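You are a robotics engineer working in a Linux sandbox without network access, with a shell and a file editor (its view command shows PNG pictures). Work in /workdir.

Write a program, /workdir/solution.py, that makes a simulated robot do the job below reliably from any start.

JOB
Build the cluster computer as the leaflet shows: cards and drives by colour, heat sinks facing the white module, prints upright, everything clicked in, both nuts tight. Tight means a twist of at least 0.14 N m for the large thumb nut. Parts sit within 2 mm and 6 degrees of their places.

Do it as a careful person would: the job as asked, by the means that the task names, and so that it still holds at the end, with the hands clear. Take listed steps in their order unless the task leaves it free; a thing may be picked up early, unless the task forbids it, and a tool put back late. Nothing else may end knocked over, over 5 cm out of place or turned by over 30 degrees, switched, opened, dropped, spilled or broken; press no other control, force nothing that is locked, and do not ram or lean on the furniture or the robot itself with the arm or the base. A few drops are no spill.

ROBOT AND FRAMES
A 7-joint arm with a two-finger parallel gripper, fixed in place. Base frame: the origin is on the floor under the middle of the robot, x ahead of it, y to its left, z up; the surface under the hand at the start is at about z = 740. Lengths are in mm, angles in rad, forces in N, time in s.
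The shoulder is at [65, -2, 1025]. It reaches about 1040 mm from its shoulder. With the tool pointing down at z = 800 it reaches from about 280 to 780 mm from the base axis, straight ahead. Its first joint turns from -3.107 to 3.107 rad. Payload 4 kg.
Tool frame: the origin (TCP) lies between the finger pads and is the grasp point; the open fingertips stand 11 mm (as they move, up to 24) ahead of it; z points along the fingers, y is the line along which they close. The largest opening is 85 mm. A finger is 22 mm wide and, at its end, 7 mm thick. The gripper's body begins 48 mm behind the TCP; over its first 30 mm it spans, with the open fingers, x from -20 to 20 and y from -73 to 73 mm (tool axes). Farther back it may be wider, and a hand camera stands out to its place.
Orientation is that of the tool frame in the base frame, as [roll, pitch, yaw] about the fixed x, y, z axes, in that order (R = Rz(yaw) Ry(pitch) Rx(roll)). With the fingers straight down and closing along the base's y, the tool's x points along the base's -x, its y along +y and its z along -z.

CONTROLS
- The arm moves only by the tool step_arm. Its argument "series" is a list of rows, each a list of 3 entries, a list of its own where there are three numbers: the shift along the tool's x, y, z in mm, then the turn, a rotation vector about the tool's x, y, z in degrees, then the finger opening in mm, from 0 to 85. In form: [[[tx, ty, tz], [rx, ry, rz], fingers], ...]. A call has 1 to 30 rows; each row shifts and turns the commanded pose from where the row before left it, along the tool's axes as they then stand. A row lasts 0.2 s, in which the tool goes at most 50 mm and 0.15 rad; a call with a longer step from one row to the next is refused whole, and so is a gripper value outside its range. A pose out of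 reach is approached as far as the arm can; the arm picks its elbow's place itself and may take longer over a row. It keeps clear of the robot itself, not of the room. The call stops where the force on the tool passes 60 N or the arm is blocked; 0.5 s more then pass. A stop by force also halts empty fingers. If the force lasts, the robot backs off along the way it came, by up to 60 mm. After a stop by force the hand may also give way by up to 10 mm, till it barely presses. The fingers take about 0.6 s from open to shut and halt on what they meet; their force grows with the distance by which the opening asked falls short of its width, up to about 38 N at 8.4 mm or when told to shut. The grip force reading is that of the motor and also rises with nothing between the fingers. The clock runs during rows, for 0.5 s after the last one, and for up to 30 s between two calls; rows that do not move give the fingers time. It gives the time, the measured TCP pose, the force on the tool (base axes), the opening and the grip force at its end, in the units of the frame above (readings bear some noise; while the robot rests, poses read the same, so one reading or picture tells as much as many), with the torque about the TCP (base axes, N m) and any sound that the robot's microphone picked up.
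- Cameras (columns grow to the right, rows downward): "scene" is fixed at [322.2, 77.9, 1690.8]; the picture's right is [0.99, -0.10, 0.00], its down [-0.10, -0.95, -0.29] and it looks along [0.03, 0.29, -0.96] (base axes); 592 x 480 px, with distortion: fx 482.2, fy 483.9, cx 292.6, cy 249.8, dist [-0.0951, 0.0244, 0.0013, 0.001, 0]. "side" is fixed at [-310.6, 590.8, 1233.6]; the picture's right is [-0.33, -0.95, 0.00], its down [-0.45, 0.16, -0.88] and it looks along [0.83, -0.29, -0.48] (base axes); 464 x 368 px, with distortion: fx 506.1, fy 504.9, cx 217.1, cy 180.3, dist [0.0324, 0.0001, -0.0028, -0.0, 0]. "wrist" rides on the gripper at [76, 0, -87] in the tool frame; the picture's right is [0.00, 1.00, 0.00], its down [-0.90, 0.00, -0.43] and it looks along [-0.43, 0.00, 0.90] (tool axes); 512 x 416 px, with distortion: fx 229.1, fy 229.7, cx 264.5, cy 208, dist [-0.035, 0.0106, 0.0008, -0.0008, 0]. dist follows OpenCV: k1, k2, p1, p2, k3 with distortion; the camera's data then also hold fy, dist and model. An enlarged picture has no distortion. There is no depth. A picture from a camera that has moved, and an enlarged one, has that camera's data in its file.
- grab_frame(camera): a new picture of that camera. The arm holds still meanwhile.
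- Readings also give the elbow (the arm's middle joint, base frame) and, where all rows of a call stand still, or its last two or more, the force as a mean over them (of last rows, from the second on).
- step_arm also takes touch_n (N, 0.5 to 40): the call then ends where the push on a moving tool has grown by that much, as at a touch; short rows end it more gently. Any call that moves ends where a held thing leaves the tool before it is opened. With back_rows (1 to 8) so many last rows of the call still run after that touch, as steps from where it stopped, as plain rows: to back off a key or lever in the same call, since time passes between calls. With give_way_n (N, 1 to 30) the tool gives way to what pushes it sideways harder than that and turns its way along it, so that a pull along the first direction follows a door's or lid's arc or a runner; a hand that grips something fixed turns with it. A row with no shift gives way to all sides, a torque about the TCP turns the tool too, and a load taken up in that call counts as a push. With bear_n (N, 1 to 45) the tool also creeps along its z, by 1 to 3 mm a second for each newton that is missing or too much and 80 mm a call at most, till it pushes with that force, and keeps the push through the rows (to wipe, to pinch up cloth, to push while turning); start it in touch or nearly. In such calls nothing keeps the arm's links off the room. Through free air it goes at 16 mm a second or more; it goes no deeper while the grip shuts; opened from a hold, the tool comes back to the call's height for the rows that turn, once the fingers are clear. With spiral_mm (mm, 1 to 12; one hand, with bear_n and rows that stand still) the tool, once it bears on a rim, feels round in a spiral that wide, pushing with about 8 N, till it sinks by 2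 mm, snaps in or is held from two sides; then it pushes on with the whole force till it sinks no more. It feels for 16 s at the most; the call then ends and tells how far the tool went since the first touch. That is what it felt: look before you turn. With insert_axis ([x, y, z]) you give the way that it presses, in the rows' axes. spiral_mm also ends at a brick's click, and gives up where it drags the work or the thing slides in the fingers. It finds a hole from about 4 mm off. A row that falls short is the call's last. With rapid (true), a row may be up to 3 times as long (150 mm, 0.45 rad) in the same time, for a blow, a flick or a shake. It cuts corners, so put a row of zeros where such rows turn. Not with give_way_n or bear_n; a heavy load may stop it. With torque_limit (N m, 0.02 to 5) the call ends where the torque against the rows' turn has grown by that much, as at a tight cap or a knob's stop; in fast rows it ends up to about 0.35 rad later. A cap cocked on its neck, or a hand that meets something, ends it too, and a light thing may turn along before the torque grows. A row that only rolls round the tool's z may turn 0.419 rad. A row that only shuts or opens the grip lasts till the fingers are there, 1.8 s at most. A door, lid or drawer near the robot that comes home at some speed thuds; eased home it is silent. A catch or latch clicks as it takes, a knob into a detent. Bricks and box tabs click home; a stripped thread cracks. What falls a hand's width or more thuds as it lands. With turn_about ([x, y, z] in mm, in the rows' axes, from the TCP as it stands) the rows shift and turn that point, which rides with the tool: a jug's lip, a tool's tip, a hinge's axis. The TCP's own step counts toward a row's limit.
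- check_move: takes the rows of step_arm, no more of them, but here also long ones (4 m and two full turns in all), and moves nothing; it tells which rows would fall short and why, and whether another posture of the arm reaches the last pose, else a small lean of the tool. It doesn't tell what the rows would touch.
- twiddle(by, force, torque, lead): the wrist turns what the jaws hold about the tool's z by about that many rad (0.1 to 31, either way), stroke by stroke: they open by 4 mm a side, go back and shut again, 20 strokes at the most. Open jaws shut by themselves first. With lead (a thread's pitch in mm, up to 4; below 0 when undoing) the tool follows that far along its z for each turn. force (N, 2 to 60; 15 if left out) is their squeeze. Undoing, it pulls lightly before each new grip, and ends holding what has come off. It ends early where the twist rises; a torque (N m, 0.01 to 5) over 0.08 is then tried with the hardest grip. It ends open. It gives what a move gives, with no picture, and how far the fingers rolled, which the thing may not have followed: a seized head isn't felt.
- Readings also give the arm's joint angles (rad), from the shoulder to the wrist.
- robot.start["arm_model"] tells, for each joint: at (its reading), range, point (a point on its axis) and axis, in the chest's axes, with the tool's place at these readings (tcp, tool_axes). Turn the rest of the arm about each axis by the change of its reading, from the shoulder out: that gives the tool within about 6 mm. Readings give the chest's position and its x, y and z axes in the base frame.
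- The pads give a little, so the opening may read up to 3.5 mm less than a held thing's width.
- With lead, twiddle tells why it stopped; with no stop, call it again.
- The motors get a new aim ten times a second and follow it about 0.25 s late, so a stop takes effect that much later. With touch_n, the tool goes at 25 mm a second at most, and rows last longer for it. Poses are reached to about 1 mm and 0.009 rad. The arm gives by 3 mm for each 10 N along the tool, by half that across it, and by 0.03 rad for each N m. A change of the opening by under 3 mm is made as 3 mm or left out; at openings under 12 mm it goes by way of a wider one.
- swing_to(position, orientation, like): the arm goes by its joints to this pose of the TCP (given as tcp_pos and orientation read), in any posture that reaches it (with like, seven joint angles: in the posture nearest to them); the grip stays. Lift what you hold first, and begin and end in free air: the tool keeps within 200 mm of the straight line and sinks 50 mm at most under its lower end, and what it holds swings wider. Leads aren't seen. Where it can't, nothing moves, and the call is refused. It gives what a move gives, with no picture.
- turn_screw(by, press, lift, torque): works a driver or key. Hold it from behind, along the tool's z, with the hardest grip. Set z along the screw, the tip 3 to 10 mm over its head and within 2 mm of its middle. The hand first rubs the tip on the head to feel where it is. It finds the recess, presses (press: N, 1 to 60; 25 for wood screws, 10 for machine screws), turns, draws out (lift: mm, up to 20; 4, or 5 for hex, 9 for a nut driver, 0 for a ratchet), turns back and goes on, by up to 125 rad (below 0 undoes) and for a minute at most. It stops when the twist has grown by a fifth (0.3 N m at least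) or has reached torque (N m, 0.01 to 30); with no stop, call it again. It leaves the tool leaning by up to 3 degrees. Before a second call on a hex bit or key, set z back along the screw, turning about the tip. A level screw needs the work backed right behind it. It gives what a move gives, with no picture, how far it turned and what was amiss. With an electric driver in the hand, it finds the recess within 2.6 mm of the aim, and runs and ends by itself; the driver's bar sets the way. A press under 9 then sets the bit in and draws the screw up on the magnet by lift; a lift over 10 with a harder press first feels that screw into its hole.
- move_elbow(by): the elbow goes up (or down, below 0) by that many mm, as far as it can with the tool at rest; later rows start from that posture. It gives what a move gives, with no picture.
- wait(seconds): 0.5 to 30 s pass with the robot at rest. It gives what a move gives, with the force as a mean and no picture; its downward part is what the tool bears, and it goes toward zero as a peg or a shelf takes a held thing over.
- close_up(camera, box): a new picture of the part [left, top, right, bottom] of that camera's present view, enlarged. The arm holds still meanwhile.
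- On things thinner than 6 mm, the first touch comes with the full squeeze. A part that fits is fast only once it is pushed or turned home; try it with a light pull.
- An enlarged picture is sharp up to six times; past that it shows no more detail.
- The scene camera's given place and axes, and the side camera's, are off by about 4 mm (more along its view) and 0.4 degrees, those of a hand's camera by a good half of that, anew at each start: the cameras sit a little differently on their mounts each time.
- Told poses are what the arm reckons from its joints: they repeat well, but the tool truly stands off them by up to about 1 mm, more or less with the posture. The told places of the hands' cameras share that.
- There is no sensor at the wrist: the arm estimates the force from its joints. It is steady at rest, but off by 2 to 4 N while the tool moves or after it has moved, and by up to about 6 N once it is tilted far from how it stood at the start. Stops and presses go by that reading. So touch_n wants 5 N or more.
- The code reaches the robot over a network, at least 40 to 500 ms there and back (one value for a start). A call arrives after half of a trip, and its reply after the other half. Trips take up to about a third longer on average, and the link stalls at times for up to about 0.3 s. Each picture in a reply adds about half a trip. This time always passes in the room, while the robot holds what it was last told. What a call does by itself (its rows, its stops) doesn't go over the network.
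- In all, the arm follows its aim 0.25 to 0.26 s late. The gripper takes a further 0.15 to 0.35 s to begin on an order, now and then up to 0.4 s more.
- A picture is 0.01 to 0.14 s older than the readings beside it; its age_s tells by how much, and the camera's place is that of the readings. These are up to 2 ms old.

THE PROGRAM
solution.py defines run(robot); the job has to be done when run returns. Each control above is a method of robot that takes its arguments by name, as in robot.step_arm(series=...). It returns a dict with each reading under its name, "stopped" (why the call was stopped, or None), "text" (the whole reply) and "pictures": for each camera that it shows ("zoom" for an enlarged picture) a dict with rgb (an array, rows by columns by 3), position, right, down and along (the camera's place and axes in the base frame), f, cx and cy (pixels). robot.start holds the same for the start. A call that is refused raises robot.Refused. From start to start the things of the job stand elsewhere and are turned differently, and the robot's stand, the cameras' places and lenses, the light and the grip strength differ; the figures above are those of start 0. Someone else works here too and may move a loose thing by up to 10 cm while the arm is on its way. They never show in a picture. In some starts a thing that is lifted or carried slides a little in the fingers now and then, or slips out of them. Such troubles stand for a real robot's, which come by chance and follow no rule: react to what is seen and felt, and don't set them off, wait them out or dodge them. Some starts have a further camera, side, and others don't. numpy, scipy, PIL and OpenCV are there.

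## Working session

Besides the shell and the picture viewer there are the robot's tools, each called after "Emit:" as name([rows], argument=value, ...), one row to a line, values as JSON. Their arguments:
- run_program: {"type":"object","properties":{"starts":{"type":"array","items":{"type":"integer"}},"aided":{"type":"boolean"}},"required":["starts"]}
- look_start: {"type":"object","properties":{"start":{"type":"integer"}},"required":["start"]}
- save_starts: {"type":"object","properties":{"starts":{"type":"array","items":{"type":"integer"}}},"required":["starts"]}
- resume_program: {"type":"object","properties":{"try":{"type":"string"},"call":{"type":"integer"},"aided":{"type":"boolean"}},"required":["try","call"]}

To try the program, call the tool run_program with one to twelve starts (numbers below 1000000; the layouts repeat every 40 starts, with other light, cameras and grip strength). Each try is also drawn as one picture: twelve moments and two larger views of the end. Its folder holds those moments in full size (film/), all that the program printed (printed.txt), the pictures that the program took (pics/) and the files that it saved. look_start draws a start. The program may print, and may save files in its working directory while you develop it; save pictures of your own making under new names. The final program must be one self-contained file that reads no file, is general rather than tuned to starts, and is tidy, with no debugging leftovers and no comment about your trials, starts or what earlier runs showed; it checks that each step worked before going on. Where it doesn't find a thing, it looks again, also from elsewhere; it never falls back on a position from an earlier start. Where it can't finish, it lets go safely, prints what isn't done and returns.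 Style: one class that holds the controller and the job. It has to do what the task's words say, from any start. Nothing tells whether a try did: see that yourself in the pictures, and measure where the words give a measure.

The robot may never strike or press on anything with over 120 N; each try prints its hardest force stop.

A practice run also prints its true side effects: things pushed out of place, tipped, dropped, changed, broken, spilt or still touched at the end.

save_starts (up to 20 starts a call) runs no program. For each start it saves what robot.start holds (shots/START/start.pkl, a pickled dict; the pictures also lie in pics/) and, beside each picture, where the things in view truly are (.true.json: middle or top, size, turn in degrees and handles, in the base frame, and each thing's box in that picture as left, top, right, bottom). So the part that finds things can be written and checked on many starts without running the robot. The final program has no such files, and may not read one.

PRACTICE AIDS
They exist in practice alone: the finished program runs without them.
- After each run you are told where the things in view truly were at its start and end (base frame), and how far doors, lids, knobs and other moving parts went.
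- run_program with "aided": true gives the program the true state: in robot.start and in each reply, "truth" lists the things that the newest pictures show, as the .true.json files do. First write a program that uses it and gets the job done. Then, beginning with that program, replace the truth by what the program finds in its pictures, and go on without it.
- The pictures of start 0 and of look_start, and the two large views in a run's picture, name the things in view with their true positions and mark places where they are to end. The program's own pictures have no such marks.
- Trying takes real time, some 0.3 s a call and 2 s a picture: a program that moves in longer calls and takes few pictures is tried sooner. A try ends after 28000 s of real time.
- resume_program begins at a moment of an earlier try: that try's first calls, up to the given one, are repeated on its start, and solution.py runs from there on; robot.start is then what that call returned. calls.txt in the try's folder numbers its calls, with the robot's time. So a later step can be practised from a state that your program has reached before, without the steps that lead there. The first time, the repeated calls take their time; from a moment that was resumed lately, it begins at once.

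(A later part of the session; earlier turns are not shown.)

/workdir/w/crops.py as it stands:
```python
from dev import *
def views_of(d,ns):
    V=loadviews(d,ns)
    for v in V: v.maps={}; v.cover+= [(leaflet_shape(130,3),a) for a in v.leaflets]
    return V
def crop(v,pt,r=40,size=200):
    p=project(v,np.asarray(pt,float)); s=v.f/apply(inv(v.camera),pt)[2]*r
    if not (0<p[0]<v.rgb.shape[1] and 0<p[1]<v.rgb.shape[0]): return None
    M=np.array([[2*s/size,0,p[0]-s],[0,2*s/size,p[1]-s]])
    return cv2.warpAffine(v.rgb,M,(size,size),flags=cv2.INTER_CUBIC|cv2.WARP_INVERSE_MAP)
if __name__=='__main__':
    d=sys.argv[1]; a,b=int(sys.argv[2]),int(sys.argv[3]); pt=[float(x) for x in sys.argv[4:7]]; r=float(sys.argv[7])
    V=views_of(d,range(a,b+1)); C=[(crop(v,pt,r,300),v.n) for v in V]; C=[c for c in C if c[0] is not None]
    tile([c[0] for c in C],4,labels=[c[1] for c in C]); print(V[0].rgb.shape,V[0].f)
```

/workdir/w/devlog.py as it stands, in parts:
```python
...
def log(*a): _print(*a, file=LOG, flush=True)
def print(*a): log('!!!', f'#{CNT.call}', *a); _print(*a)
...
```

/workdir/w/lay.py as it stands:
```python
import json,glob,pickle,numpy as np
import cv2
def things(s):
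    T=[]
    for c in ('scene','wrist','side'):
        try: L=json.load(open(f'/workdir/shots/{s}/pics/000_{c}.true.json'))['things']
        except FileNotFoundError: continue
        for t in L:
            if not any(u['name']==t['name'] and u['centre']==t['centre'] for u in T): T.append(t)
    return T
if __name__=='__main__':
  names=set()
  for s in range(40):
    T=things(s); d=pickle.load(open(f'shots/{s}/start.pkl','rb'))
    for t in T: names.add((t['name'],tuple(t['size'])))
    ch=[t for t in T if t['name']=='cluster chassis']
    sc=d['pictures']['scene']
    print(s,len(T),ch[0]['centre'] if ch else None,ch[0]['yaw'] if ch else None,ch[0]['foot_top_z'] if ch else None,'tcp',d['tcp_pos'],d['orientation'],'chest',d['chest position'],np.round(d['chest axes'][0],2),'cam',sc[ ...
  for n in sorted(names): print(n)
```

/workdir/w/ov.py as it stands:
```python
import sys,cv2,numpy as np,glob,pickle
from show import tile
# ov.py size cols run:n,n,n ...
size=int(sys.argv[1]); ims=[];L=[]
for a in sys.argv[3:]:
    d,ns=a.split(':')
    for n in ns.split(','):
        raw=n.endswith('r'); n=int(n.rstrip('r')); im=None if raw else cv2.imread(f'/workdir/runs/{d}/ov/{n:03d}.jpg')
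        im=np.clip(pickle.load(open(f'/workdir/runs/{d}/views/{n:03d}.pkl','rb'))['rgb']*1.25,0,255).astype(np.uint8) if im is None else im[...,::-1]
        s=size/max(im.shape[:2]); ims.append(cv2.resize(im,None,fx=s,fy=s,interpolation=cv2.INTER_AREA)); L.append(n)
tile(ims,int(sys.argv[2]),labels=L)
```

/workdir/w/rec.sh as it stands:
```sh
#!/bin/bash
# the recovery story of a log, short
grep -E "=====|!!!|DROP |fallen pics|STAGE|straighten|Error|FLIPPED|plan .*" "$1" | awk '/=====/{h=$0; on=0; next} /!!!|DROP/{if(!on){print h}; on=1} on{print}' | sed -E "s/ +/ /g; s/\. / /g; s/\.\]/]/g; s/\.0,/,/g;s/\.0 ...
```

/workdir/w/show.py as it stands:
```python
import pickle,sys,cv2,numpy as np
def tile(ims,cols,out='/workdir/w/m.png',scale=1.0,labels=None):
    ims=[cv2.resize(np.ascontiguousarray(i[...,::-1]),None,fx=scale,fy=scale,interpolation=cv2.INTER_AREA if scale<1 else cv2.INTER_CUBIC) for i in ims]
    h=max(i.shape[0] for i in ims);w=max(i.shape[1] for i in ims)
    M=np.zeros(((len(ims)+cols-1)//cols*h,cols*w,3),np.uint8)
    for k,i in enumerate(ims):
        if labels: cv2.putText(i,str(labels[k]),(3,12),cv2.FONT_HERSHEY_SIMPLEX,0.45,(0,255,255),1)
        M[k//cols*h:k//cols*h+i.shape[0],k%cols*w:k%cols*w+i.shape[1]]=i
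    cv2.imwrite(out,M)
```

View /workdir/w/m.png

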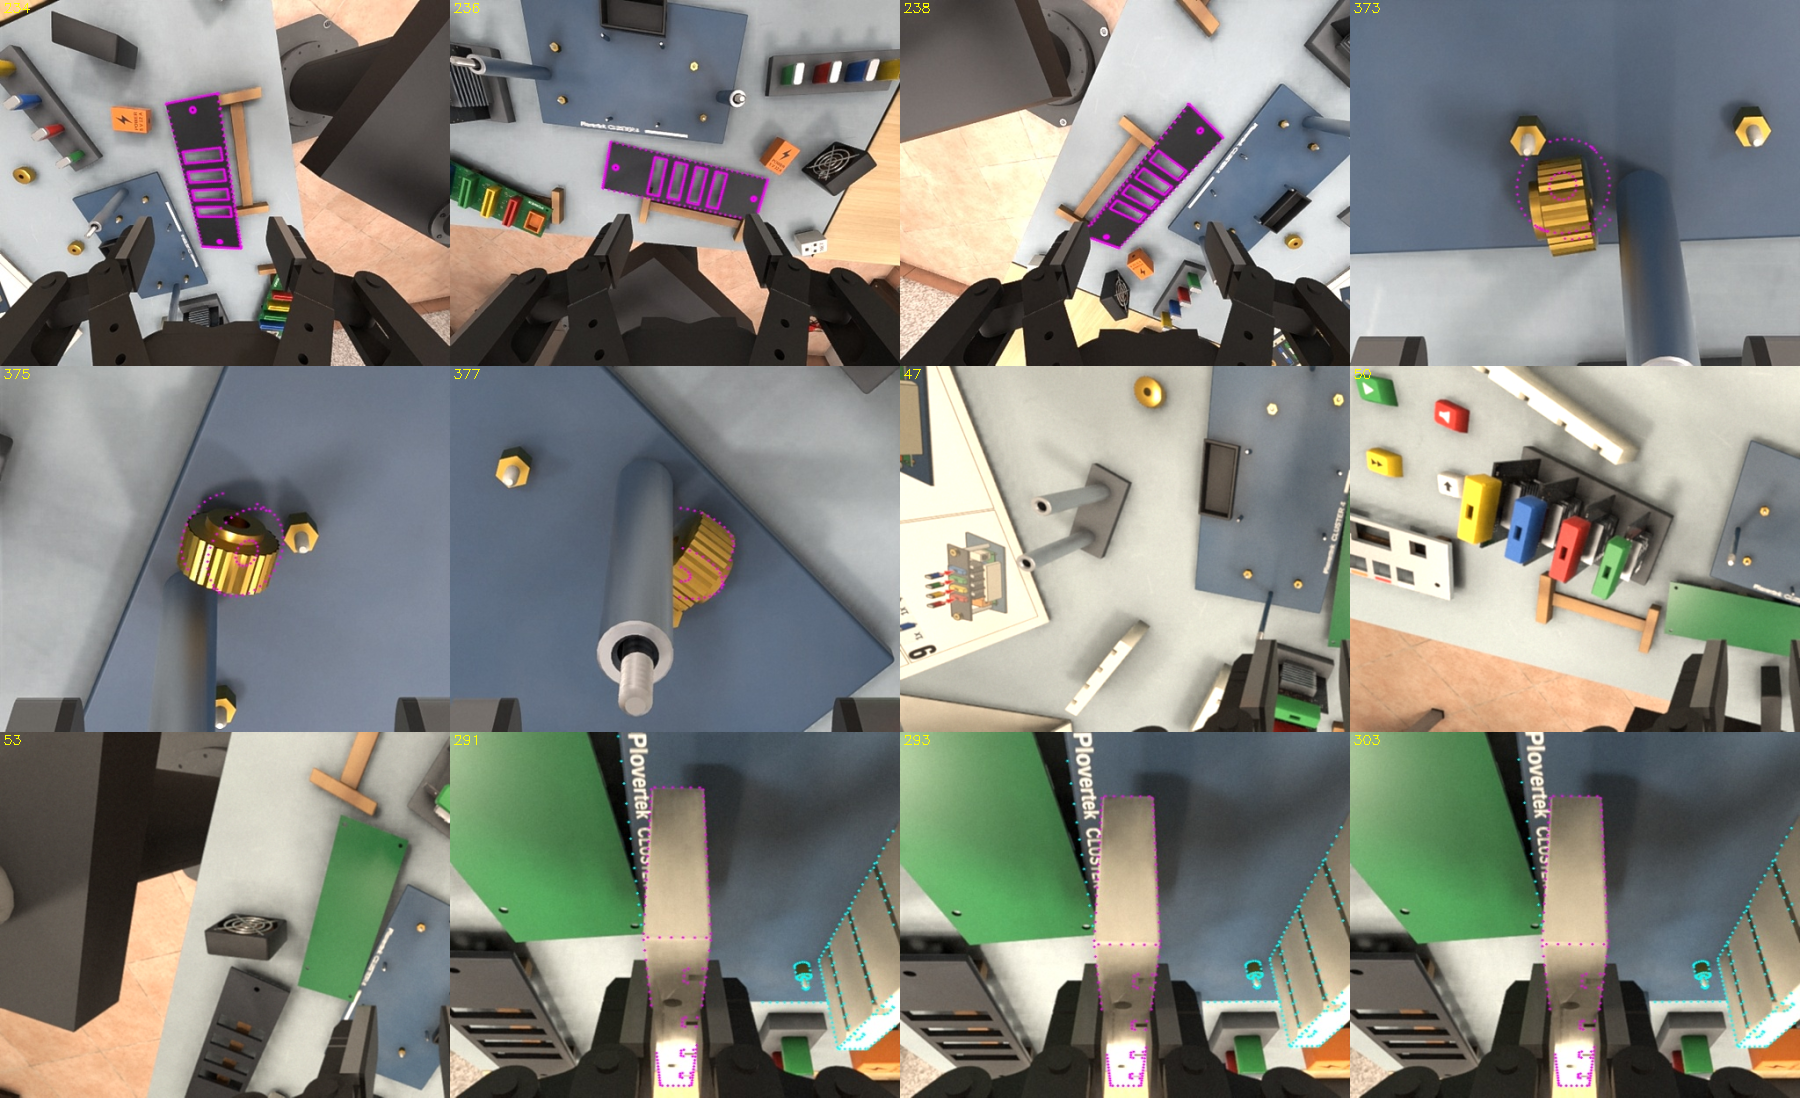

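```bash
cd /workdir && for s in 1020 1021; do echo "--- $s"; w/rec.sh runs/030_start$s/log.txt 170; done; grep -h "slipped out" runs/0[12]*/log.txt runs/030*/log.txt | sed -E 's/!!! #[0-9]+ //; s/:.*//' | awk '{print $NF}' | sort | uniq -c
```

```text
--- 1020
===== 6 blue card
DROP blue card row 2
!!! #96 blue card: DROPPED
  100-107 0.73 (0.73/0.86) [225 662 781] up [-0.68 -0.01 0.73] TRUE []
  109-113 0.72 (0.72/0.87) [226 661 780] up [-0.65 -0 0.76] TRUE []
 plan 44 [-3.79 -0 82.98] cost 0.33 [ 1.07 605.11 818.18 0.51 -0.16 1.27] along [ 0.17 0 -0.98] 
===== 15 blue drive
DROP blue drive row 1
!!! #184 blue drive: DROPPED
  188-195 0.60 (0.60/0.96) [383 468 815] up [0.46 0.8 0.39] TRUE []
  197-201 0.20 (0.52/0.32) [401 477 810] up [-0.83 -0.13 0.55] TRUE []
  204-208 0.33 (0.38/0.68) [518 335 749] up [ 0 1 -0] TRUE []
  210-226 0.54 (0.58/0.74) [161 792 744] up [ 1 0 -0] TRUE []
  228-232 0.39 (0.43/0.71) [161 793 744] up [ 1 -0 0] TRUE []
  235-239 0.26 (0.54/0.41) [372 442 791] up [ 0.94 -0.27 0.18] TRUE []
  242-246 0.32 (0.36/0.68) [518 335 749] up [ 0 1 -0] TRUE []
!!! #246 blue drive: it is nowhere to be seen
  274-281 0.41 (0.41/0.53) [395 468 814] up [-0.42 0.13 0.9 ] TRUE []
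  283-287 0.28 (0.50/0.19) [396 468 814] up [-0.4 0.22 0.89] TRUE []
  290-294 0.35 (0.39/0.71) [518 335 749] up [ 0 1 -0] TRUE []
  296-312 0.58 (0.56/0.81) [161 792 744] up [ 1 -0 -0] TRUE []
  314-318 0.39 (0.43/0.72) [160 792 744] up [ 1 -0 0] TRUE []
  321-325 0.17 (0.35/0.40) [797 419 757] up [-0.13 -0.98 -0.16] TRUE []
  328-332 0.31 (0.37/0.66) [518 334 749] up [0 1 0] TRUE []
!!! #332 blue drive: it is nowhere to be seen
  336-343 0.61 (0.63/0.82) [385 464 815] up [-0.25 0.97 0.03] TRUE []
  345-349 0.23 (0.51/0.39) [381 442 773] up [0.47 0.59 0.66] TRUE []
  352-356 0.35 (0.40/0.70) [518 335 749] up [0 1 0] TRUE []
  358-374 0.59 (0.75/0.67) [518 329 756] up [-0.1 -0 -0.99] TRUE []
  376-380 0.65 (0.71/0.78) [519 330 759] up [-0 0.01 -1 ] TRUE []
  382-386 0.39 (0.44/0.71) [161 792 744] up [ 1 -0 0] TRUE []
  389-393 0.25 (0.59/0.37) [396 472 812] up [-0.96 0.19 -0.19] TRUE []
  395-399 0.40 (0.46/0.74) [166 785 746] up [ 0.99 -0.15 0.01] TRUE []
 plan 8 [ 0 16.39 12.39] cost 0.30 [ 0.2 504.09 764.08 0.78 -0.04 1.52] along [-0 -0.71 0.71] STAGE [ 99 555 748] up [-0 1 0] lean 45
  431-435 0.79 (0.73/0.95) [ 99 555 749] up [0 1 0] TRUE []
 plan 8 [ 0 17.35 35.15] cost 2.50 [ 1.69 708.91 765.95 -0.33 0.51 0.58] along [-0 -0.82 -0.57] 
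===== 16 green drive
DROP green drive row 4
!!! #462 green drive: DROPPED
  468-475 0.34 (0.62/0.47) [371 484 816] up [0.93 0.33 0.17] TRUE [([410, 453, 780], 9, -43)]
  477-481 0.26 (0.46/0.49) [362 483 794] up [ 0.96 0 -0.28] TRUE [([410, 453, 780], 9, -43)]
  483-499 0.64 (0.64/1.00) [-68 788 762] up [-0.95 0.22 -0.21] TRUE [([410, 453, 780], 9, -43)]
  501-505 0.51 (0.51/0.95) [-72 786 754] up [ 0.96 -0.28 -0.02] TRUE [([410, 453, 780], 9, -43)]
  508-512 0.39 (0.43/0.72) [122 754 744] up [ 1 -0 0] TRUE [([410, 453, 780], 9, -43)]
  515-519 0.60 (0.60/0.86) [380 476 771] up [-1 0.01 0.02] TRUE [([410, 453, 780], 9, -43)]
  522-526 0.33 (0.49/0.58) [360 465 784] up [ 0.81 0.55 -0.19] TRUE [([410, 453, 780], 9, -43)]
!!! #544 green drive: the hand has no room to take it
  548-555 0.24 (0.54/0.38) [379 489 768] up [-0.99 0.06 0.09] TRUE [([410, 453, 780], 9, -43)]
  557-561 0.44 (0.54/0.70) [378 476 774] up [ 0.9 0.42 -0.04] TRUE [([410, 453, 780], 9, -43)]
  564-568 0.36 (0.59/0.51) [372 439 818] up [ 0.3 -0.62 0.72] TRUE [([410, 453, 780], 9, -43)]
  570-586 0.59 (0.59/1.00) [-52 787 776] up [0.42 0.7 0.57] TRUE [([410, 453, 780], 9, -43)]
  588-592 0.52 (0.52/0.98) [-70 788 754] up [-0.97 0.26 0.02] TRUE [([410, 453, 780], 9, -43)]
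  595-599 0.40 (0.44/0.72) [122 754 744] up [ 1 -0 0] TRUE [([410, 453, 780], 9, -43)]
  602-606 0.42 (0.55/0.65) [383 481 774] up [-0.96 0.25 0.08] TRUE [([410, 453, 780], 9, -43)]
!!! #606 green drive: it is nowhere to be seen
  610-617 0.24 (0.56/0.37) [372 487 775] up [0.97 0.22 0.08] TRUE [([410, 453, 780], 9, -43)]
  619-623 0.46 (0.56/0.70) [379 477 773] up [ 0.9 -0.41 0.17] TRUE [([410, 453, 780], 9, -43)]
  626-630 0.52 (0.60/0.73) [381 479 775] up [ 0.77 0.56 -0.29] TRUE [([410, 453, 780], 9, -43)]
  632-648 0.66 (0.66/1.00) [-67 787 764] up [-0.97 0.13 -0.22] TRUE [([410, 453, 780], 9, -43)]
  650-654 0.60 (0.60/0.93) [-96 812 757] up [-0.99 -0.05 -0.09] TRUE [([410, 453, 780], 9, -43)]
  657-661 0.39 (0.43/0.72) [122 754 744] up [ 1 -0 0] TRUE [([410, 453, 780], 9, -43)]
  664-668 0.29 (0.52/0.47) [360 483 796] up [-0.98 0.1 -0.18] TRUE [([410, 453, 780], 9, -43)]
 plan 17 [-17.06 -0 37.06] cost 1.50 [ 1.5 650.54 772.5 0.72 -0.5 0.89] along [ 0.71 0 -0.71] 
!!! #670 green drive: it is not where it was seen
  674-681 0.72 (0.67/1.00) [-128 801 749] up [ 0 1 -0] TRUE [([410, 453, 780], 9, -43)]
  683-687 0.59 (0.59/0.93) [-155 825 753] up [ 0.98 -0.03 -0.19] TRUE [([410, 453, 780], 9, -43)]
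  690-694 0.60 (0.60/0.96) [-155 825 753] up [ 1 -0.02 -0.09] TRUE [([410, 453, 780], 9, -43)]
  697-701 0.52 (0.52/0.93) [-93 810 755] up [-0.95 -0.27 0.16] TRUE [([410, 453, 780], 9, -43)]
!!! #703 green drive: the arm was held up on its way
  707-723 0.67 (0.67/0.99) [-73 788 756] up [-0.57 0.77 -0.3 ] TRUE [([410, 453, 780], 9, -43)]
  725-729 0.52 (0.52/0.97) [-72 786 754] up [-0.91 0.41 -0.04] TRUE [([410, 453, 780], 9, -43)]
  732-736 0.38 (0.42/0.72) [122 754 744] up [ 1 -0 0] TRUE [([410, 453, 780], 9, -43)]
  739-743 0.38 (0.43/0.70) [122 754 744] up [ 1 -0 0] TRUE [([410, 453, 780], 9, -43)]
!!! #743 green drive: it is nowhere to be seen
  747-763 0.64 (0.64/0.99) [-60 787 769] up [ 0.99 0.01 -0.16] TRUE [([410, 453, 780], 9, -43)]
  765-769 0.50 (0.50/0.97) [-72 786 755] up [-0.89 0.45 -0.08] TRUE [([410, 453, 780], 9, -43)]
  772-776 0.41 (0.45/0.72) [122 754 744] up [ 1 -0 0] TRUE [([410, 453, 780], 9, -43)]
  779-783 0.51 (0.53/0.82) [379 476 775] up [ 0.89 0.46 -0.04] TRUE [([410, 453, 780], 9, -43)]
!!! #783 green drive: it is nowhere to be seen
!!! #785 GAVE UP the green drive could not be built in
--- 1021
===== 1 white module
DROP white module row 2
!!! #57 white module: DROPPED
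  63-70 0.83 (0.77/0.92) [522 -24 751] up [1 0 0] TRUE [([521, -24, 751], 90, -53)]
  72-76 0.83 (0.77/0.97) [522 -24 751] up [1 0 0] TRUE [([521, -24, 751], 90, -53)]
 plan 34 [13.06 -0 17 ] cost 0.00 [ -0.05 462.69 763.98 0 -0 -1.73] along [-1 0 0] STAGE [417 417 750] up [ 1 -0 0] lean 0
  108-112 0.83 (0.77/0.89) [418 417 751] up [ 1 -0 -0] TRUE [([417, 416, 751], 90, 49
 plan 34 [16.3 0 28.3] cost 1.50 [ 0.87 316.49 767.21 -0.02 -0.79 -0.02] along [-0.71 -0 -0.71] 
===== 2 orange module
DROP orange module row 4
!!! #140 orange module: DROPPED
  144-151 0.79 (0.74/0.96) [ 473 -116 751] up [ 1 -0 0] TRUE [([473, -117, 751], 90, -152)]
  154-158 0.87 (0.80/0.87) [ 474 -117 751] up [1 0 0] TRUE [([473, -117, 751], 90, -152)]
 plan 34 [16.3 -0 28.3] cost 1.50 [ -0.6 594.16 767.21 0.47 0.63 -0.64] along [-0.71 0 -0.71] 
===== 3 guide
DROP guide row 3
!!! #207 guide: DROPPED
  211-218 0.77 (0.72/0.99) [750 327 746] up [-0 -1 -0] TRUE [([749, 326, 746], 90, 116
  220-224 0.71 (0.66/0.99) [749 326 746] up [-0 -1 -0] TRUE [([749, 326, 746], 90, 116
!!! #242 guide: the hand has no room to take it
  246-253 0.74 (0.69/1.00) [750 326 746] up [-0 -1 -0] TRUE [([749, 326, 746], 90, 116
  255-259 0.71 (0.66/0.99) [749 326 746] up [-0 -1 -0] TRUE [([749, 326, 746], 90, 116
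!!! #259 guide: the hand has no room to take it
  263-270 0.80 (0.74/1.00) [749 326 746] up [ 0 -1 -0] TRUE [([749, 326, 746], 90, 116
  272-276 0.73 (0.67/0.99) [749 326 746] up [-0 -1 -0] TRUE [([749, 326, 746], 90, 116
!!! #276 guide: the hand has no room to take it
  280-287 0.79 (0.73/1.00) [749 326 746] up [-0 -1 -0] TRUE [([749, 326, 746], 90, 116
  289-293 0.70 (0.65/0.99) [749 326 746] up [-0 -1 -0] TRUE [([749, 326, 746], 90, 116
!!! #293 guide: the hand has no room to take it
  297-304 0.79 (0.73/1.00) [749 326 746] up [-0 -1 -0] TRUE [([749, 326, 746], 90, 116
  306-310 0.70 (0.65/0.99) [749 326 746] up [-0 -1 -0] TRUE [([749, 326, 746], 90, 116
!!! #310 guide: the hand has no room to take it
  314-321 0.74 (0.69/1.00) [750 326 746] up [-0 -1 -0] TRUE [([749, 326, 746], 90, 116
  323-327 0.72 (0.67/0.99) [749 326 746] up [-0 -1 -0] TRUE [([749, 326, 746], 90, 116
!!! #327 guide: the hand has no room to take it
!!! #329 GAVE UP the guide could not be built in
===== 5 fan
DROP fan row 2
!!! #357 fan: DROPPED
  361-368 0.82 (0.76/1.00) [722 73 765] up [0 0 1] TRUE [([722, 73, 765], 0, 146)]
  370-374 0.73 (0.67/1.00) [723 72 765] up [-0 -0 1] TRUE [([722, 73, 765], 0, 146)]
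 plan 50 [-0 0 48.83] cost 0.00 [ 0.11 666.77 788.75 -0 0 0.86] along [ 0 -0 -1] 
      7 backplane
      1 drive
      2 fan
      2 guide
      3 nut
```

```bash
cd /workdir && for s in 1002 1009; do echo "--- $s"; w/rec.sh runs/030_start$s/log.txt 150 | grep -v "^  "; done
```

```text
--- 1002
===== 4 guide
!!! #74 guide: it is not where it was seen
 plan 12 [-44.28 0 46.74] cost 5.07 [ 1.33 723.48 786.23 0.22 -0.51 -0.45] along [ 0.34 -0 -0.94] 
!!! #84 guide: it is not where it was seen
 plan 12 [48.1 -0 44.96] cost 5.40 [ 1.5 716.05 784.44 0.04 -0.67 0.69] along [-0.5 0 -0.87] 
!!! #94 guide: it is not where it was seen
 plan 12 [-44.28 0 46.74] cost 1.57 [ 1.4 719.75 786.86 -0.09 -0.34 -0.26] along [ 0.34 -0 -0.94] 
!!! #114 guide: it is not where it was seen
!!! #196 guide: it is nowhere to be seen
 plan 12 [-44.28 0 46.74] cost 1.57 [ 1.4 719.38 787.11 -0.09 -0.34 -0.26] along [ 0.34 -0 -0.94] 
!!! #206 guide: it is not where it was seen
 plan 12 [-12.1 0 44.96] cost 1.00 [ 1.4 703.28 785.1 -0.13 -0.51 -0.26] along [ 0.5 -0 -0.87] 
===== 6 blue card
DROP blue card row 2
!!! #247 blue card: DROPPED
 plan 44 [-0 -0 83.31] cost 0.00 [ 1.56 687.86 827.19 -0.05 0.12 0.44] along [ 0 0 -1] 
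===== 7 green card
DROP green card row 5
!!! #303 green card: DROPPED
 plan 44 [15.31 -0 75.5 ] cost 0.30 [ 1.28 414.99 774.36 -0.02 -0.04 -0.76] along [-1 0 -0] STAGE [-61 561 746] up [1 0 0.09] lean 5
 plan 44 [13.02 0 86.71] cost 3.36 [ 2.22 634.09 761.53 -0.71 0.33 -2.01] along [-0.64 -0 -0.77] 
===== 8 yellow card
DROP yellow card row 2
!!! #410 yellow card: DROPPED
 plan 64 [-15.28 0 42 ] cost 1.50 [ 1.27 714.03 765.78 -0.11 0 1.56] along [ 1 -0 -0] STAGE [126 444 749] up [-0.99 -0 -0.11] lean 6
 plan 44 [-15.42 -0 76.92] cost 1.50 [ 2.09 318.45 762.14 -0.89 -0.11 -1.44] along [ 0.71 0 -0.71] 
 plan 44 [13.51 0 87.87] cost 3.19 [ 2.22 315.66 759.29 -1.07 0.01 -1.58] along [-0.57 -0 -0.82] 
 plan 44 [-15.42 -0 76.92] cost 1.50 [ 2.09 318.06 762.36 -0.87 -0.11 -1.45] along [ 0.71 0 -0.71] 
--- 1009
===== 3 guide
!!! #67 guide: it would not go into its seat
!!! #87 guide: it would not go into its seat
===== 7 green card
DROP green card row 2
!!! #151 green card: DROPPED
 plan 44 [-0 -0 83.31] cost 0.00 [ 0.86 534.9 811.42 0.78 -0.12 1.42] along [ 0 0 -1] 
===== 8 yellow card
DROP yellow card row 2
!!! #222 yellow card: DROPPED
 plan 44 [-16.48 0 77.71] cost 2.60 [ 1.36 660.56 818.51 0.01 -0.01 0.94] along [ 0.71 0 -0.71] 
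```

```bash
cd /workdir && python - <<'E'
import glob,re,collections
carried=collections.Counter(); lost=collections.Counter(); where=collections.defaultdict(list)
for f in sorted(glob.glob('runs/*/log.txt')):
    cur=None
    txt=open(f).read()
    for l in txt.split('\n'):
        if l.startswith('====='): cur=l.split()[-1]; carried[cur]+=1
        if 'left the tool' in l and 'says' in l: lost[cur]+=1; where[cur].append(f.split('/')[1])
for k in carried: print(k,carried[k],lost[k],where[k])
E
cd w; python ov.py 450 4 030_start1020:109,111,113,197,199,201,477r,479r,481r 030_start1002:74,84,94
```

```text
backplane 54 6 ['023_start210', '024_start261', '024_start261', '025_start273', '025_start284', '030_start429']
module 91 0 []
guide 109 2 ['025_start284', '027_start15']
fan 49 2 ['029_start407', '030_start422']
card 193 0 []
pillar 77 0 []
plate 29 0 []
nut 54 3 ['025_start273', '025_start301', '030_start429']
drive 119 1 ['025_start299']
```

View /workdir/w/m.png

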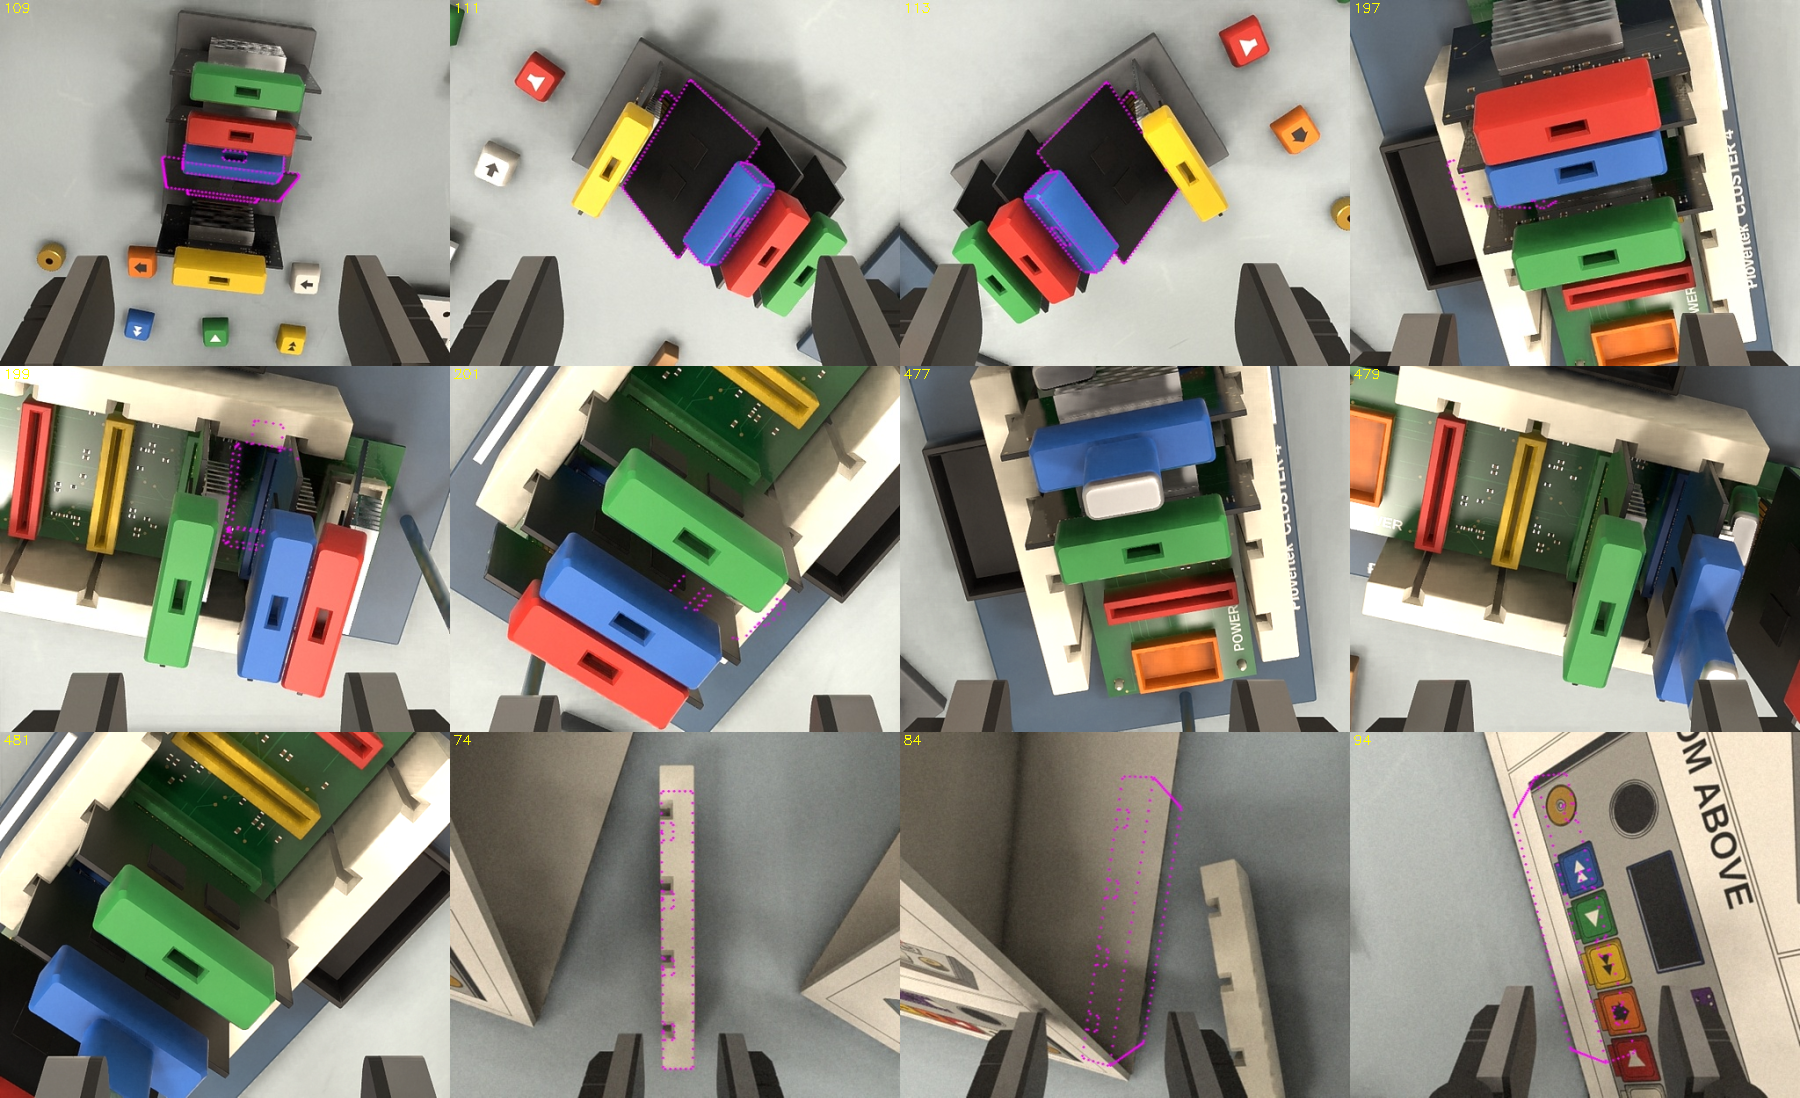

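```bash
cd /workdir && w/rec.sh runs/030_start422/log.txt 200; ls runs/030_start422 runs/030_start422/film; awk '/===== 5 fan/{on=1} /===== 6/{on=0} on{print}' runs/030_start422/log.txt | grep -E "pic" | cut -c1-120 | tail -12; cat w/tg.py; cat w/fs.py
```

```text
===== 5 fan
!!! #146 fan: it slipped out of the fingers
  150-157 0.75 (0.75/0.79) [ 639 -299 750] up [ 0 -1 -0] TRUE [([639, -301, 750], 90, -84)]
  159-163 0.74 (0.69/1.00) [ 639 -299 750] up [-0 1 -0] TRUE [([639, -301, 750], 90, -84)]
 plan 50 [-0 10.41 46.04] cost 1.00 [ -0.02 548.89 760.46 -1.04 -0.13 -1.45] along [ 0 -0.5 -0.87] 
===== 18 red drive
!!! #561 The cluster computer is built.
runs/030_start422:
calls.txt
fallen.pkl
film
film.png
log.txt
ov
pics
printed.txt
solution.py
state_0.pkl
state_1.pkl
state_10.pkl
state_11.pkl
state_12.pkl
state_13.pkl
state_14.pkl
state_15.pkl
state_16.pkl
state_17.pkl
state_18.pkl
state_2.pkl
state_3.pkl
state_4.pkl
state_5.pkl
state_6.pkl
state_7.pkl
state_8.pkl
state_9.pkl
state_c146.pkl
views

runs/030_start422/film:
00_0s.png
01_32s.png
02_100s.png
03_127s.png
04_184s.png
05_234s.png
06_377s.png
07_467s.png
08_646s.png
09_817s.png
10_1069s.png
11_1176s.png
    confirm pic143 step [ 0.01 -0.46 -0.17 -0.02 -0.    0.08] sup 0.80 match 1.00 n 147 at [ 626.  -277.   739.7  -64.7 
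    fallen pics 150-157 12s 0.75 (0.75/0.79) [ 639. -299.  750.] up [ 0. -1. -0.] | 0.74 (0.74/0.79) [ 639. -299.  750.]
    fallen pics 159-163 12s 0.74 (0.69/1.00) [ 639. -299.  750.] up [-0.  1. -0.] | 0.74 (0.69/1.00) [ 639. -299.  750.]
    confirm pic183 step [ 0.16 -0.24 -0.42 -0.02 -0.2   0.  ] sup 0.76 match 1.00 n 140 at [ 641.3 -324.7  749.8 -174.2 
    confirm pic185 step [-0.06 -0.31 -0.08 -0.02 -0.03  0.  ] sup 0.77 match 1.00 n 143 at [ 641.4 -324.7  749.5 -174.3 
    feel pic189 sup 0.74 wide 0.75 n 118 in hand [ 0.71 -0.03 -0.9  -0.03  0.26 -0.01] 
    fit[sight] pic189 step [ 1.46 -0.25  0.35  0.06 -0.03 -0.45] sup 0.72 n 839 at [458.6 -31.2 740.2 -89.9   0.1]
    feel pic192 sup 0.79 wide 0.79 n 125 in hand [ 0.69 -0.06 -0.82 -0.03  0.24  0.01] 
    fit[sight] pic192 step [ 0.48 -0.5   0.38 -0.01 -0.04 -0.23] sup 0.70 n 326 at [458.3 -30.9 740.2 -89.9   0. ]
    feel pic194 sup 0.79 wide 0.79 n 99 in hand [ 0.64 -0.06 -0.63 -0.01 -0.03  0.  ] 
    fit[sight] pic194 step [ 0.46 -0.63  0.11  0.    0.    0.02] sup 0.75 n 86 at [457.9 -31.3 740.  -89.8   0. ]
    fit[height_in_seat] pic197 step [ 0.17 -0.13 -1.12 -0.04  0.17 -0.15] sup 0.78 n 117 at [514.6 -31.3 749.  -90.2   0
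from fs import *
import os
C=cases(os.environ.get('RUNS','027*')); sel=eval(sys.argv[1]) if len(sys.argv)>1 else range(len(C))
for i in sel:
    e=C[i]
    for a,b in ((5,162),(165,211)):
        if a<=i<=b and e['run'][:3]=='027': e["parts"]=pickle.load(open(f"/tmp/parts{a}.pkl","rb"))
    p,V,others=setup(e); t0=time.time()
    R=search_fallen(p,V,e['centre'],e['radius'],others,[] if len(sys.argv)>2 else e['starts'])
    T=[t for t in e['true'] if not any(o is not None and q.name==p.name and norm(apply(o,q.shape.middle)-t[0])<5 for q,o in zip(kit(),e['parts']))] if p.kind in('guide','pillar') else e['true']
    if not T or not R: print(i,p.name,'no truth',(f'{R[0].score:.2f}',R[0].at[2,:3]) if R else ''); continue
    c,tilt,yaw=T[0]
    def err(f): return norm(apply(f.at,p.shape.middle)-c), abs(np.degrees(np.arccos(f.at[2,2]))-tilt)
    good=[f for f in R if err(f)[0]<4.5 and (err(f)[1]<7 or p.kind in('pillar','fan','plate'))]; bad=[f for f in R if err(f)[0]>30]; amb=[f for f in R if not any(f is g for g in good+bad)]
    ok=bool(good) and good[0] is R[0]
    print(i,e['run'][-3:],e['views'][0],p.name,f"r{e['radius']:.0f} t{tilt} d{norm((e['centre']-c)[:2]):.0f}",'ok  ' if ok else 'FAIL',f'good {good[0].score:.2f} err {err(good[0])[0]:.1f} {err(good[0])[1]:.0f}' if good else 'good -',f'near {amb[0].score:.2f} {err(amb[0])[0]:.0f} {err(amb[0])[1]:.0f}' if amb else '',f'far {bad[0].score:.2f}' if bad else '',f'up {R[0].at[2,:3].round(2)}',f'{time.time()-t0:.0f}s',flush=True)
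from crops import *
import time
def cases(pattern='02[7-9]*|03*'):
    out=[]
    for d in sorted(x for p in pattern.split('|') for x in glob.glob('/workdir/runs/'+p)):
        try: F=pickle.load(open(d+'/fallen.pkl','rb'))
        except Exception: continue
        for e in F: e['run']=d.split('/')[-1]; out.append(e)
    return out
def setup(e):
    P=kit(); V=views_of(e['run'],e['views']); k=[i for i,p in enumerate(P) if p.name==e['name'] and e['parts'][i] is None][0]
    others=[(q.shape,at) for q,at in zip(P,e['parts']) if at is not None]+[(chassis_shape(),V[0].chassis)]
    return P[k],V,others
```

```bash
cd /workdir/w && python ov.py 450 4 030_start422:141r,143r,183r,185r,189r,192r,197r,200r 030_start429:360r,363r,407r,442r; cat crops.py | head -40
```

```text
from dev import *
def views_of(d,ns):
    V=loadviews(d,ns)
    for v in V: v.maps={}; v.cover+= [(leaflet_shape(130,3),a) for a in v.leaflets]
    return V
def crop(v,pt,r=40,size=200):
    p=project(v,np.asarray(pt,float)); s=v.f/apply(inv(v.camera),pt)[2]*r
    if not (0<p[0]<v.rgb.shape[1] and 0<p[1]<v.rgb.shape[0]): return None
    M=np.array([[2*s/size,0,p[0]-s],[0,2*s/size,p[1]-s]])
    return cv2.warpAffine(v.rgb,M,(size,size),flags=cv2.INTER_CUBIC|cv2.WARP_INVERSE_MAP)
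if __name__=='__main__':
    d=sys.argv[1]; a,b=int(sys.argv[2]),int(sys.argv[3]); pt=[float(x) for x in sys.argv[4:7]]; r=float(sys.argv[7])
    V=views_of(d,range(a,b+1)); C=[(crop(v,pt,r,300),v.n) for v in V]; C=[c for c in C if c[0] is not None]
    tile([c[0] for c in C],4,labels=[c[1] for c in C]); print(V[0].rgb.shape,V[0].f)Traceback (most recent call last):
  File "/workdir/w/ov.py", line 9, in <module>
    im=np.clip(pickle.load(open(f'/workdir/runs/{d}/views/{n:03d}.pkl','rb'))['rgb']*1.25,0,255).astype(np.uint8) if im is None else im[...,::-1]
                           ~~~~^^^^^^^^^^^^^^^^^^^^^^^^^^^^^^^^^^^^^^^^^^^^^
FileNotFoundError: [Errno 2] No such file or directory: '/workdir/runs/030_start422/views/141.pkl'
```

View /workdir/w/m.png

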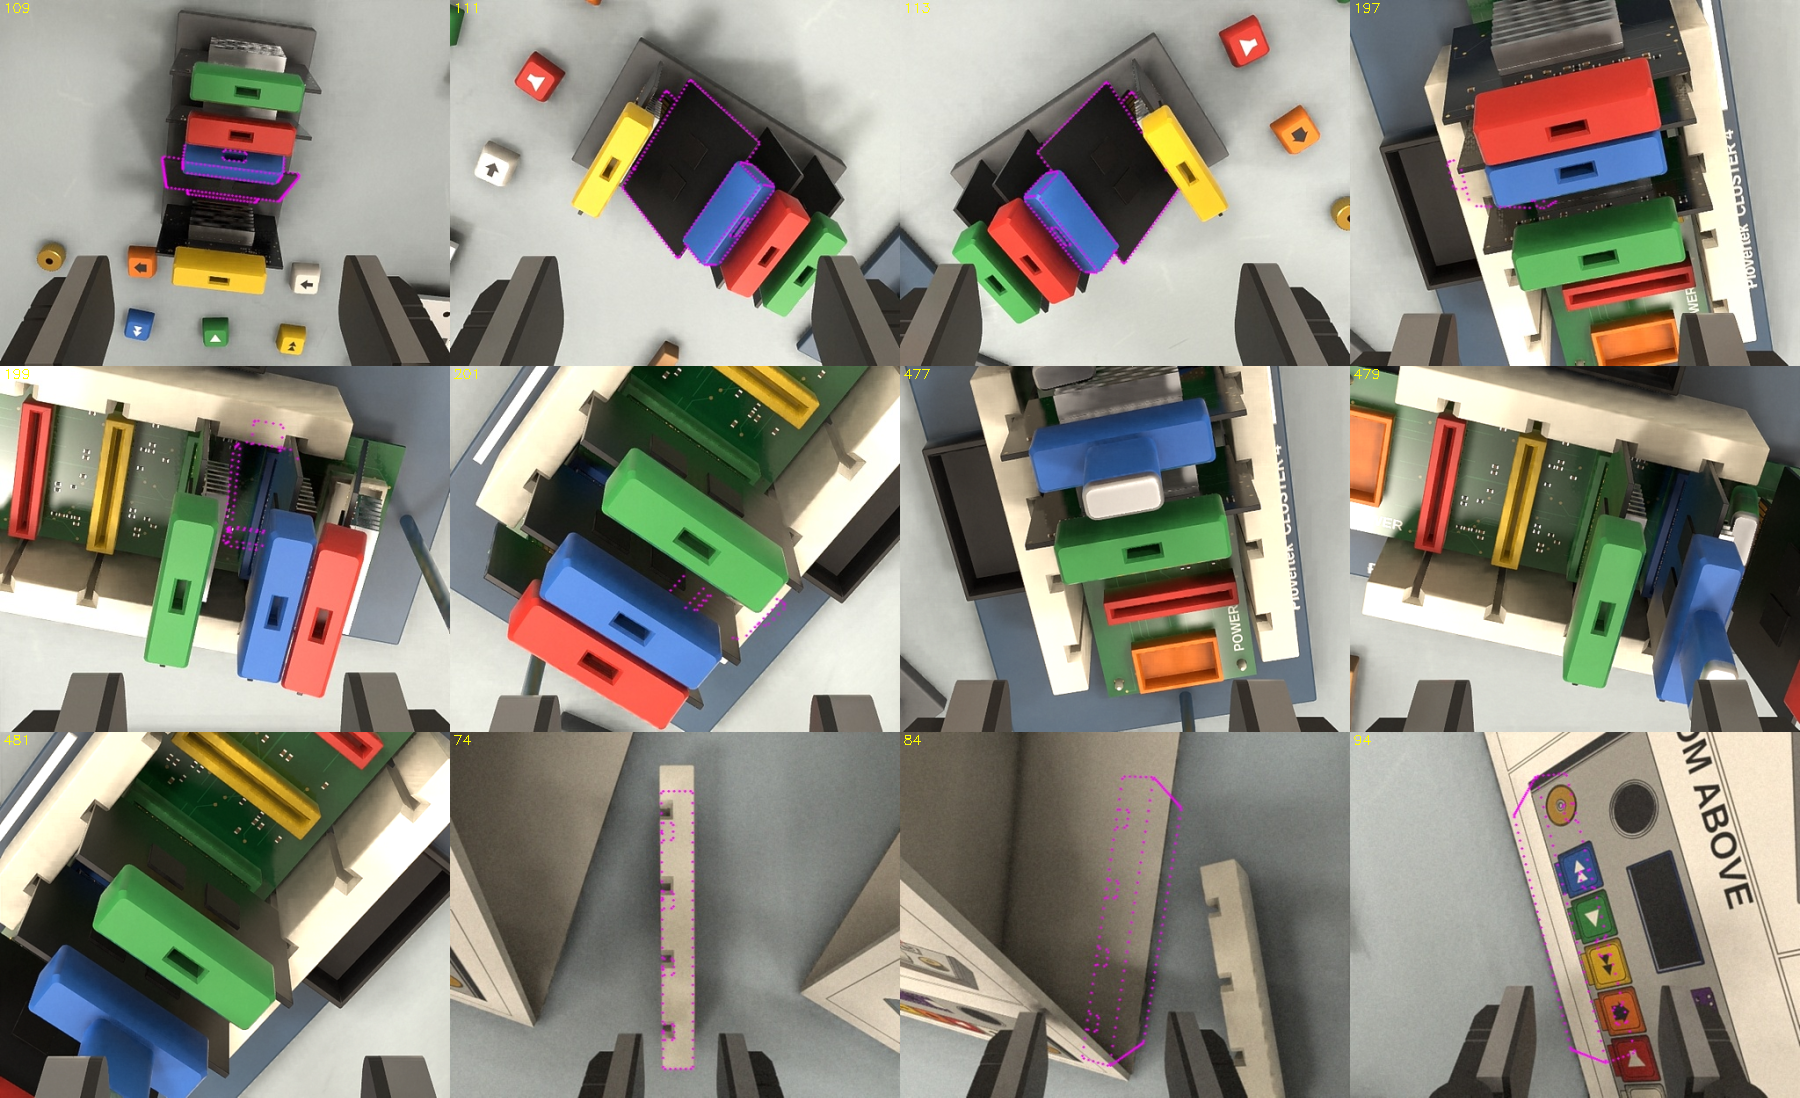

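```bash
cd /workdir/w && python ov.py 450 4 030_start422:140r,143r,159r,161r,183r,185r,189r,197r 030_start429:360r,363r,407r,442r; cat dev.py | head -60
```

```text
import sys,pickle,glob,json
sys.path.insert(0,'/workdir/w')
from show import tile
import numpy as np
np.set_printoptions(suppress=True,precision=2,linewidth=160)
for f in sorted(glob.glob('/workdir/src/[a-c]_*.py')): exec(compile(open(f).read(),f,'exec'))
def rawview(pic,gap=85,tool=None,fix=np.eye(4)):
    R=np.c_[pic['right'],pic['down'],pic['along']]; u,_,vt=np.linalg.svd(R)
    told=pose(pic['position'],u@vt)
    img=cv2.GaussianBlur(pic['rgb'].astype(np.float32),(0,0),1.0)
    v=SimpleNamespace(told=told,camera=told@fix,f=pic['f'],centre=np.array([pic['cx'],pic['cy']]),image=img,rgb=pic['rgb'],cover=[])
    if tool is not None: v.cover=[(hand_shape(gap,False),tool)]; v.tool=tool
    return v
def toolpose(r): return pose(r['tcp_pos'],Rotation.from_euler('xyz',r['orientation']).as_matrix())
def ortho(v,at,xr,yr,z,s):
    xs=np.arange(xr[0],xr[1],1/s); ys=np.arange(yr[1],yr[0],-1/s)
    G=np.stack(list(np.meshgrid(xs,ys))+[np.full((len(ys),len(xs)),float(z))],-1)
    im=sample(v.rgb,project(v,apply(at,G))).copy()
    return im
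def grid(im,xr,yr,s,step=10):
    o=im.copy()
    for x in np.arange(np.ceil(xr[0]/step)*step,xr[1],step): cv2.line(o,(int(round((x-xr[0])*s)),0),(int(round((x-xr[0])*s)),9999),(255,255,0) if x else (255,0,0),1)
    for y in np.arange(np.ceil(yr[0]/step)*step,yr[1],step): cv2.line(o,(0,int(round((yr[1]-y)*s))),(9999,int(round((yr[1]-y)*s))),(255,255,0) if y else (255,0,0),1)
    return cv2.addWeighted(o,0.25,im,0.75,0)
def draw(v,items,s=1,others=(),gain=1.0):
    im=cv2.resize(np.clip(v.rgb*gain,0,255).astype(np.uint8),None,fx=s,fy=s,interpolation=cv2.INTER_CUBIC)
    for th,at in items:
        pl,_,w,_=edges_in_view(th,at,v,[o for o in list(items)+list(others) if o[1] is not at])
        for p in (project(v,apply(at,pl))+0.5)*s-0.5: cv2.circle(im,(int(p[0]*16),int(p[1]*16)),14,(255,0,255),-1,cv2.LINE_AA,4)
    return im
def bundle(build,P,free,views,at,dofs=(0,1,5),fix=np.eye(4),fixfree=False,widths=(2,1.2,0.8,0.5,0.35,0.25,0.25),per_view=0,verbose=True,others=()):
    """fit model params, pose, hand-eye (and small per-view shifts)"""
    P=dict(P); nv=len(views); pv=np.zeros((nv,6))
    def cams(fix,pv):
        for v,q in zip(views,pv): v.camera=moved(v.told@fix,q)
    for w in widths:
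        cams(fix,pv); th=build(**P)
        F=[edge_search(th,at,v,others,3*w) for v in views]
        for it in range(3):
            cams(fix,pv); n00=len(th.edges); th=build(**P)
            if len(th.edges)!=n00: break
            A=[];b=[];W=[]
            ths=[build(**{**P,k:P[k]+1e-3}) for k in free] if it==0 else ths; th0=th if it==0 else th0
            for iv,f in enumerate(F):
                if f is None: continue
                def pl(t):
                    eye=apply(inv(at),f.view.camera[:3,3]); e=t.edges[f.number]
                    ax=e[:,:3]-e[:,9:10]*(e[:,3:6]+e[:,6:9]); ray=unit(eye-ax); a=(ray*e[:,3:6]).sum(1); bb=(ray*e[:,6:9]).sum(1)
                    out=np.where(((a>0)&(bb>0))[:,None],e[:,3:6]+e[:,6:9],abs(bb)[:,None]*e[:,3:6]+abs(a)[:,None]*e[:,6:9])
                    return ax+e[:,9:10]*unit(out)
                if len(th.edges)!=(n0:=getattr(f,'n0',len(th.edges))): continue
                f.n0=n0
                f.place=pl(th); p0=pl(th0)
                e,t=edge_errors(f,at,w); J=edge_slopes(f,at,at)
                Jp=np.array([((pl(x)-p0)*J[:,:3]).sum(1)/1e-3 if len(x.edges)==n0 else 0*e for x in ths]).reshape(len(free),len(e)).T
                rel=inv(f.view.camera)@at; loc=apply(rel,f.place); push=J[:,:3]@rel[:3,:3].T
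                Jc=-np.c_[push,np.cross(loc,push)]
                Jv=np.zeros((len(e),6*nv)); Jv[:,6*iv:6*iv+6]=Jc
                A.append(np.c_[J[:,list(dofs)],Jp,Jc,Jv]);b.append(e);W.append(t)
            if not A: break
```

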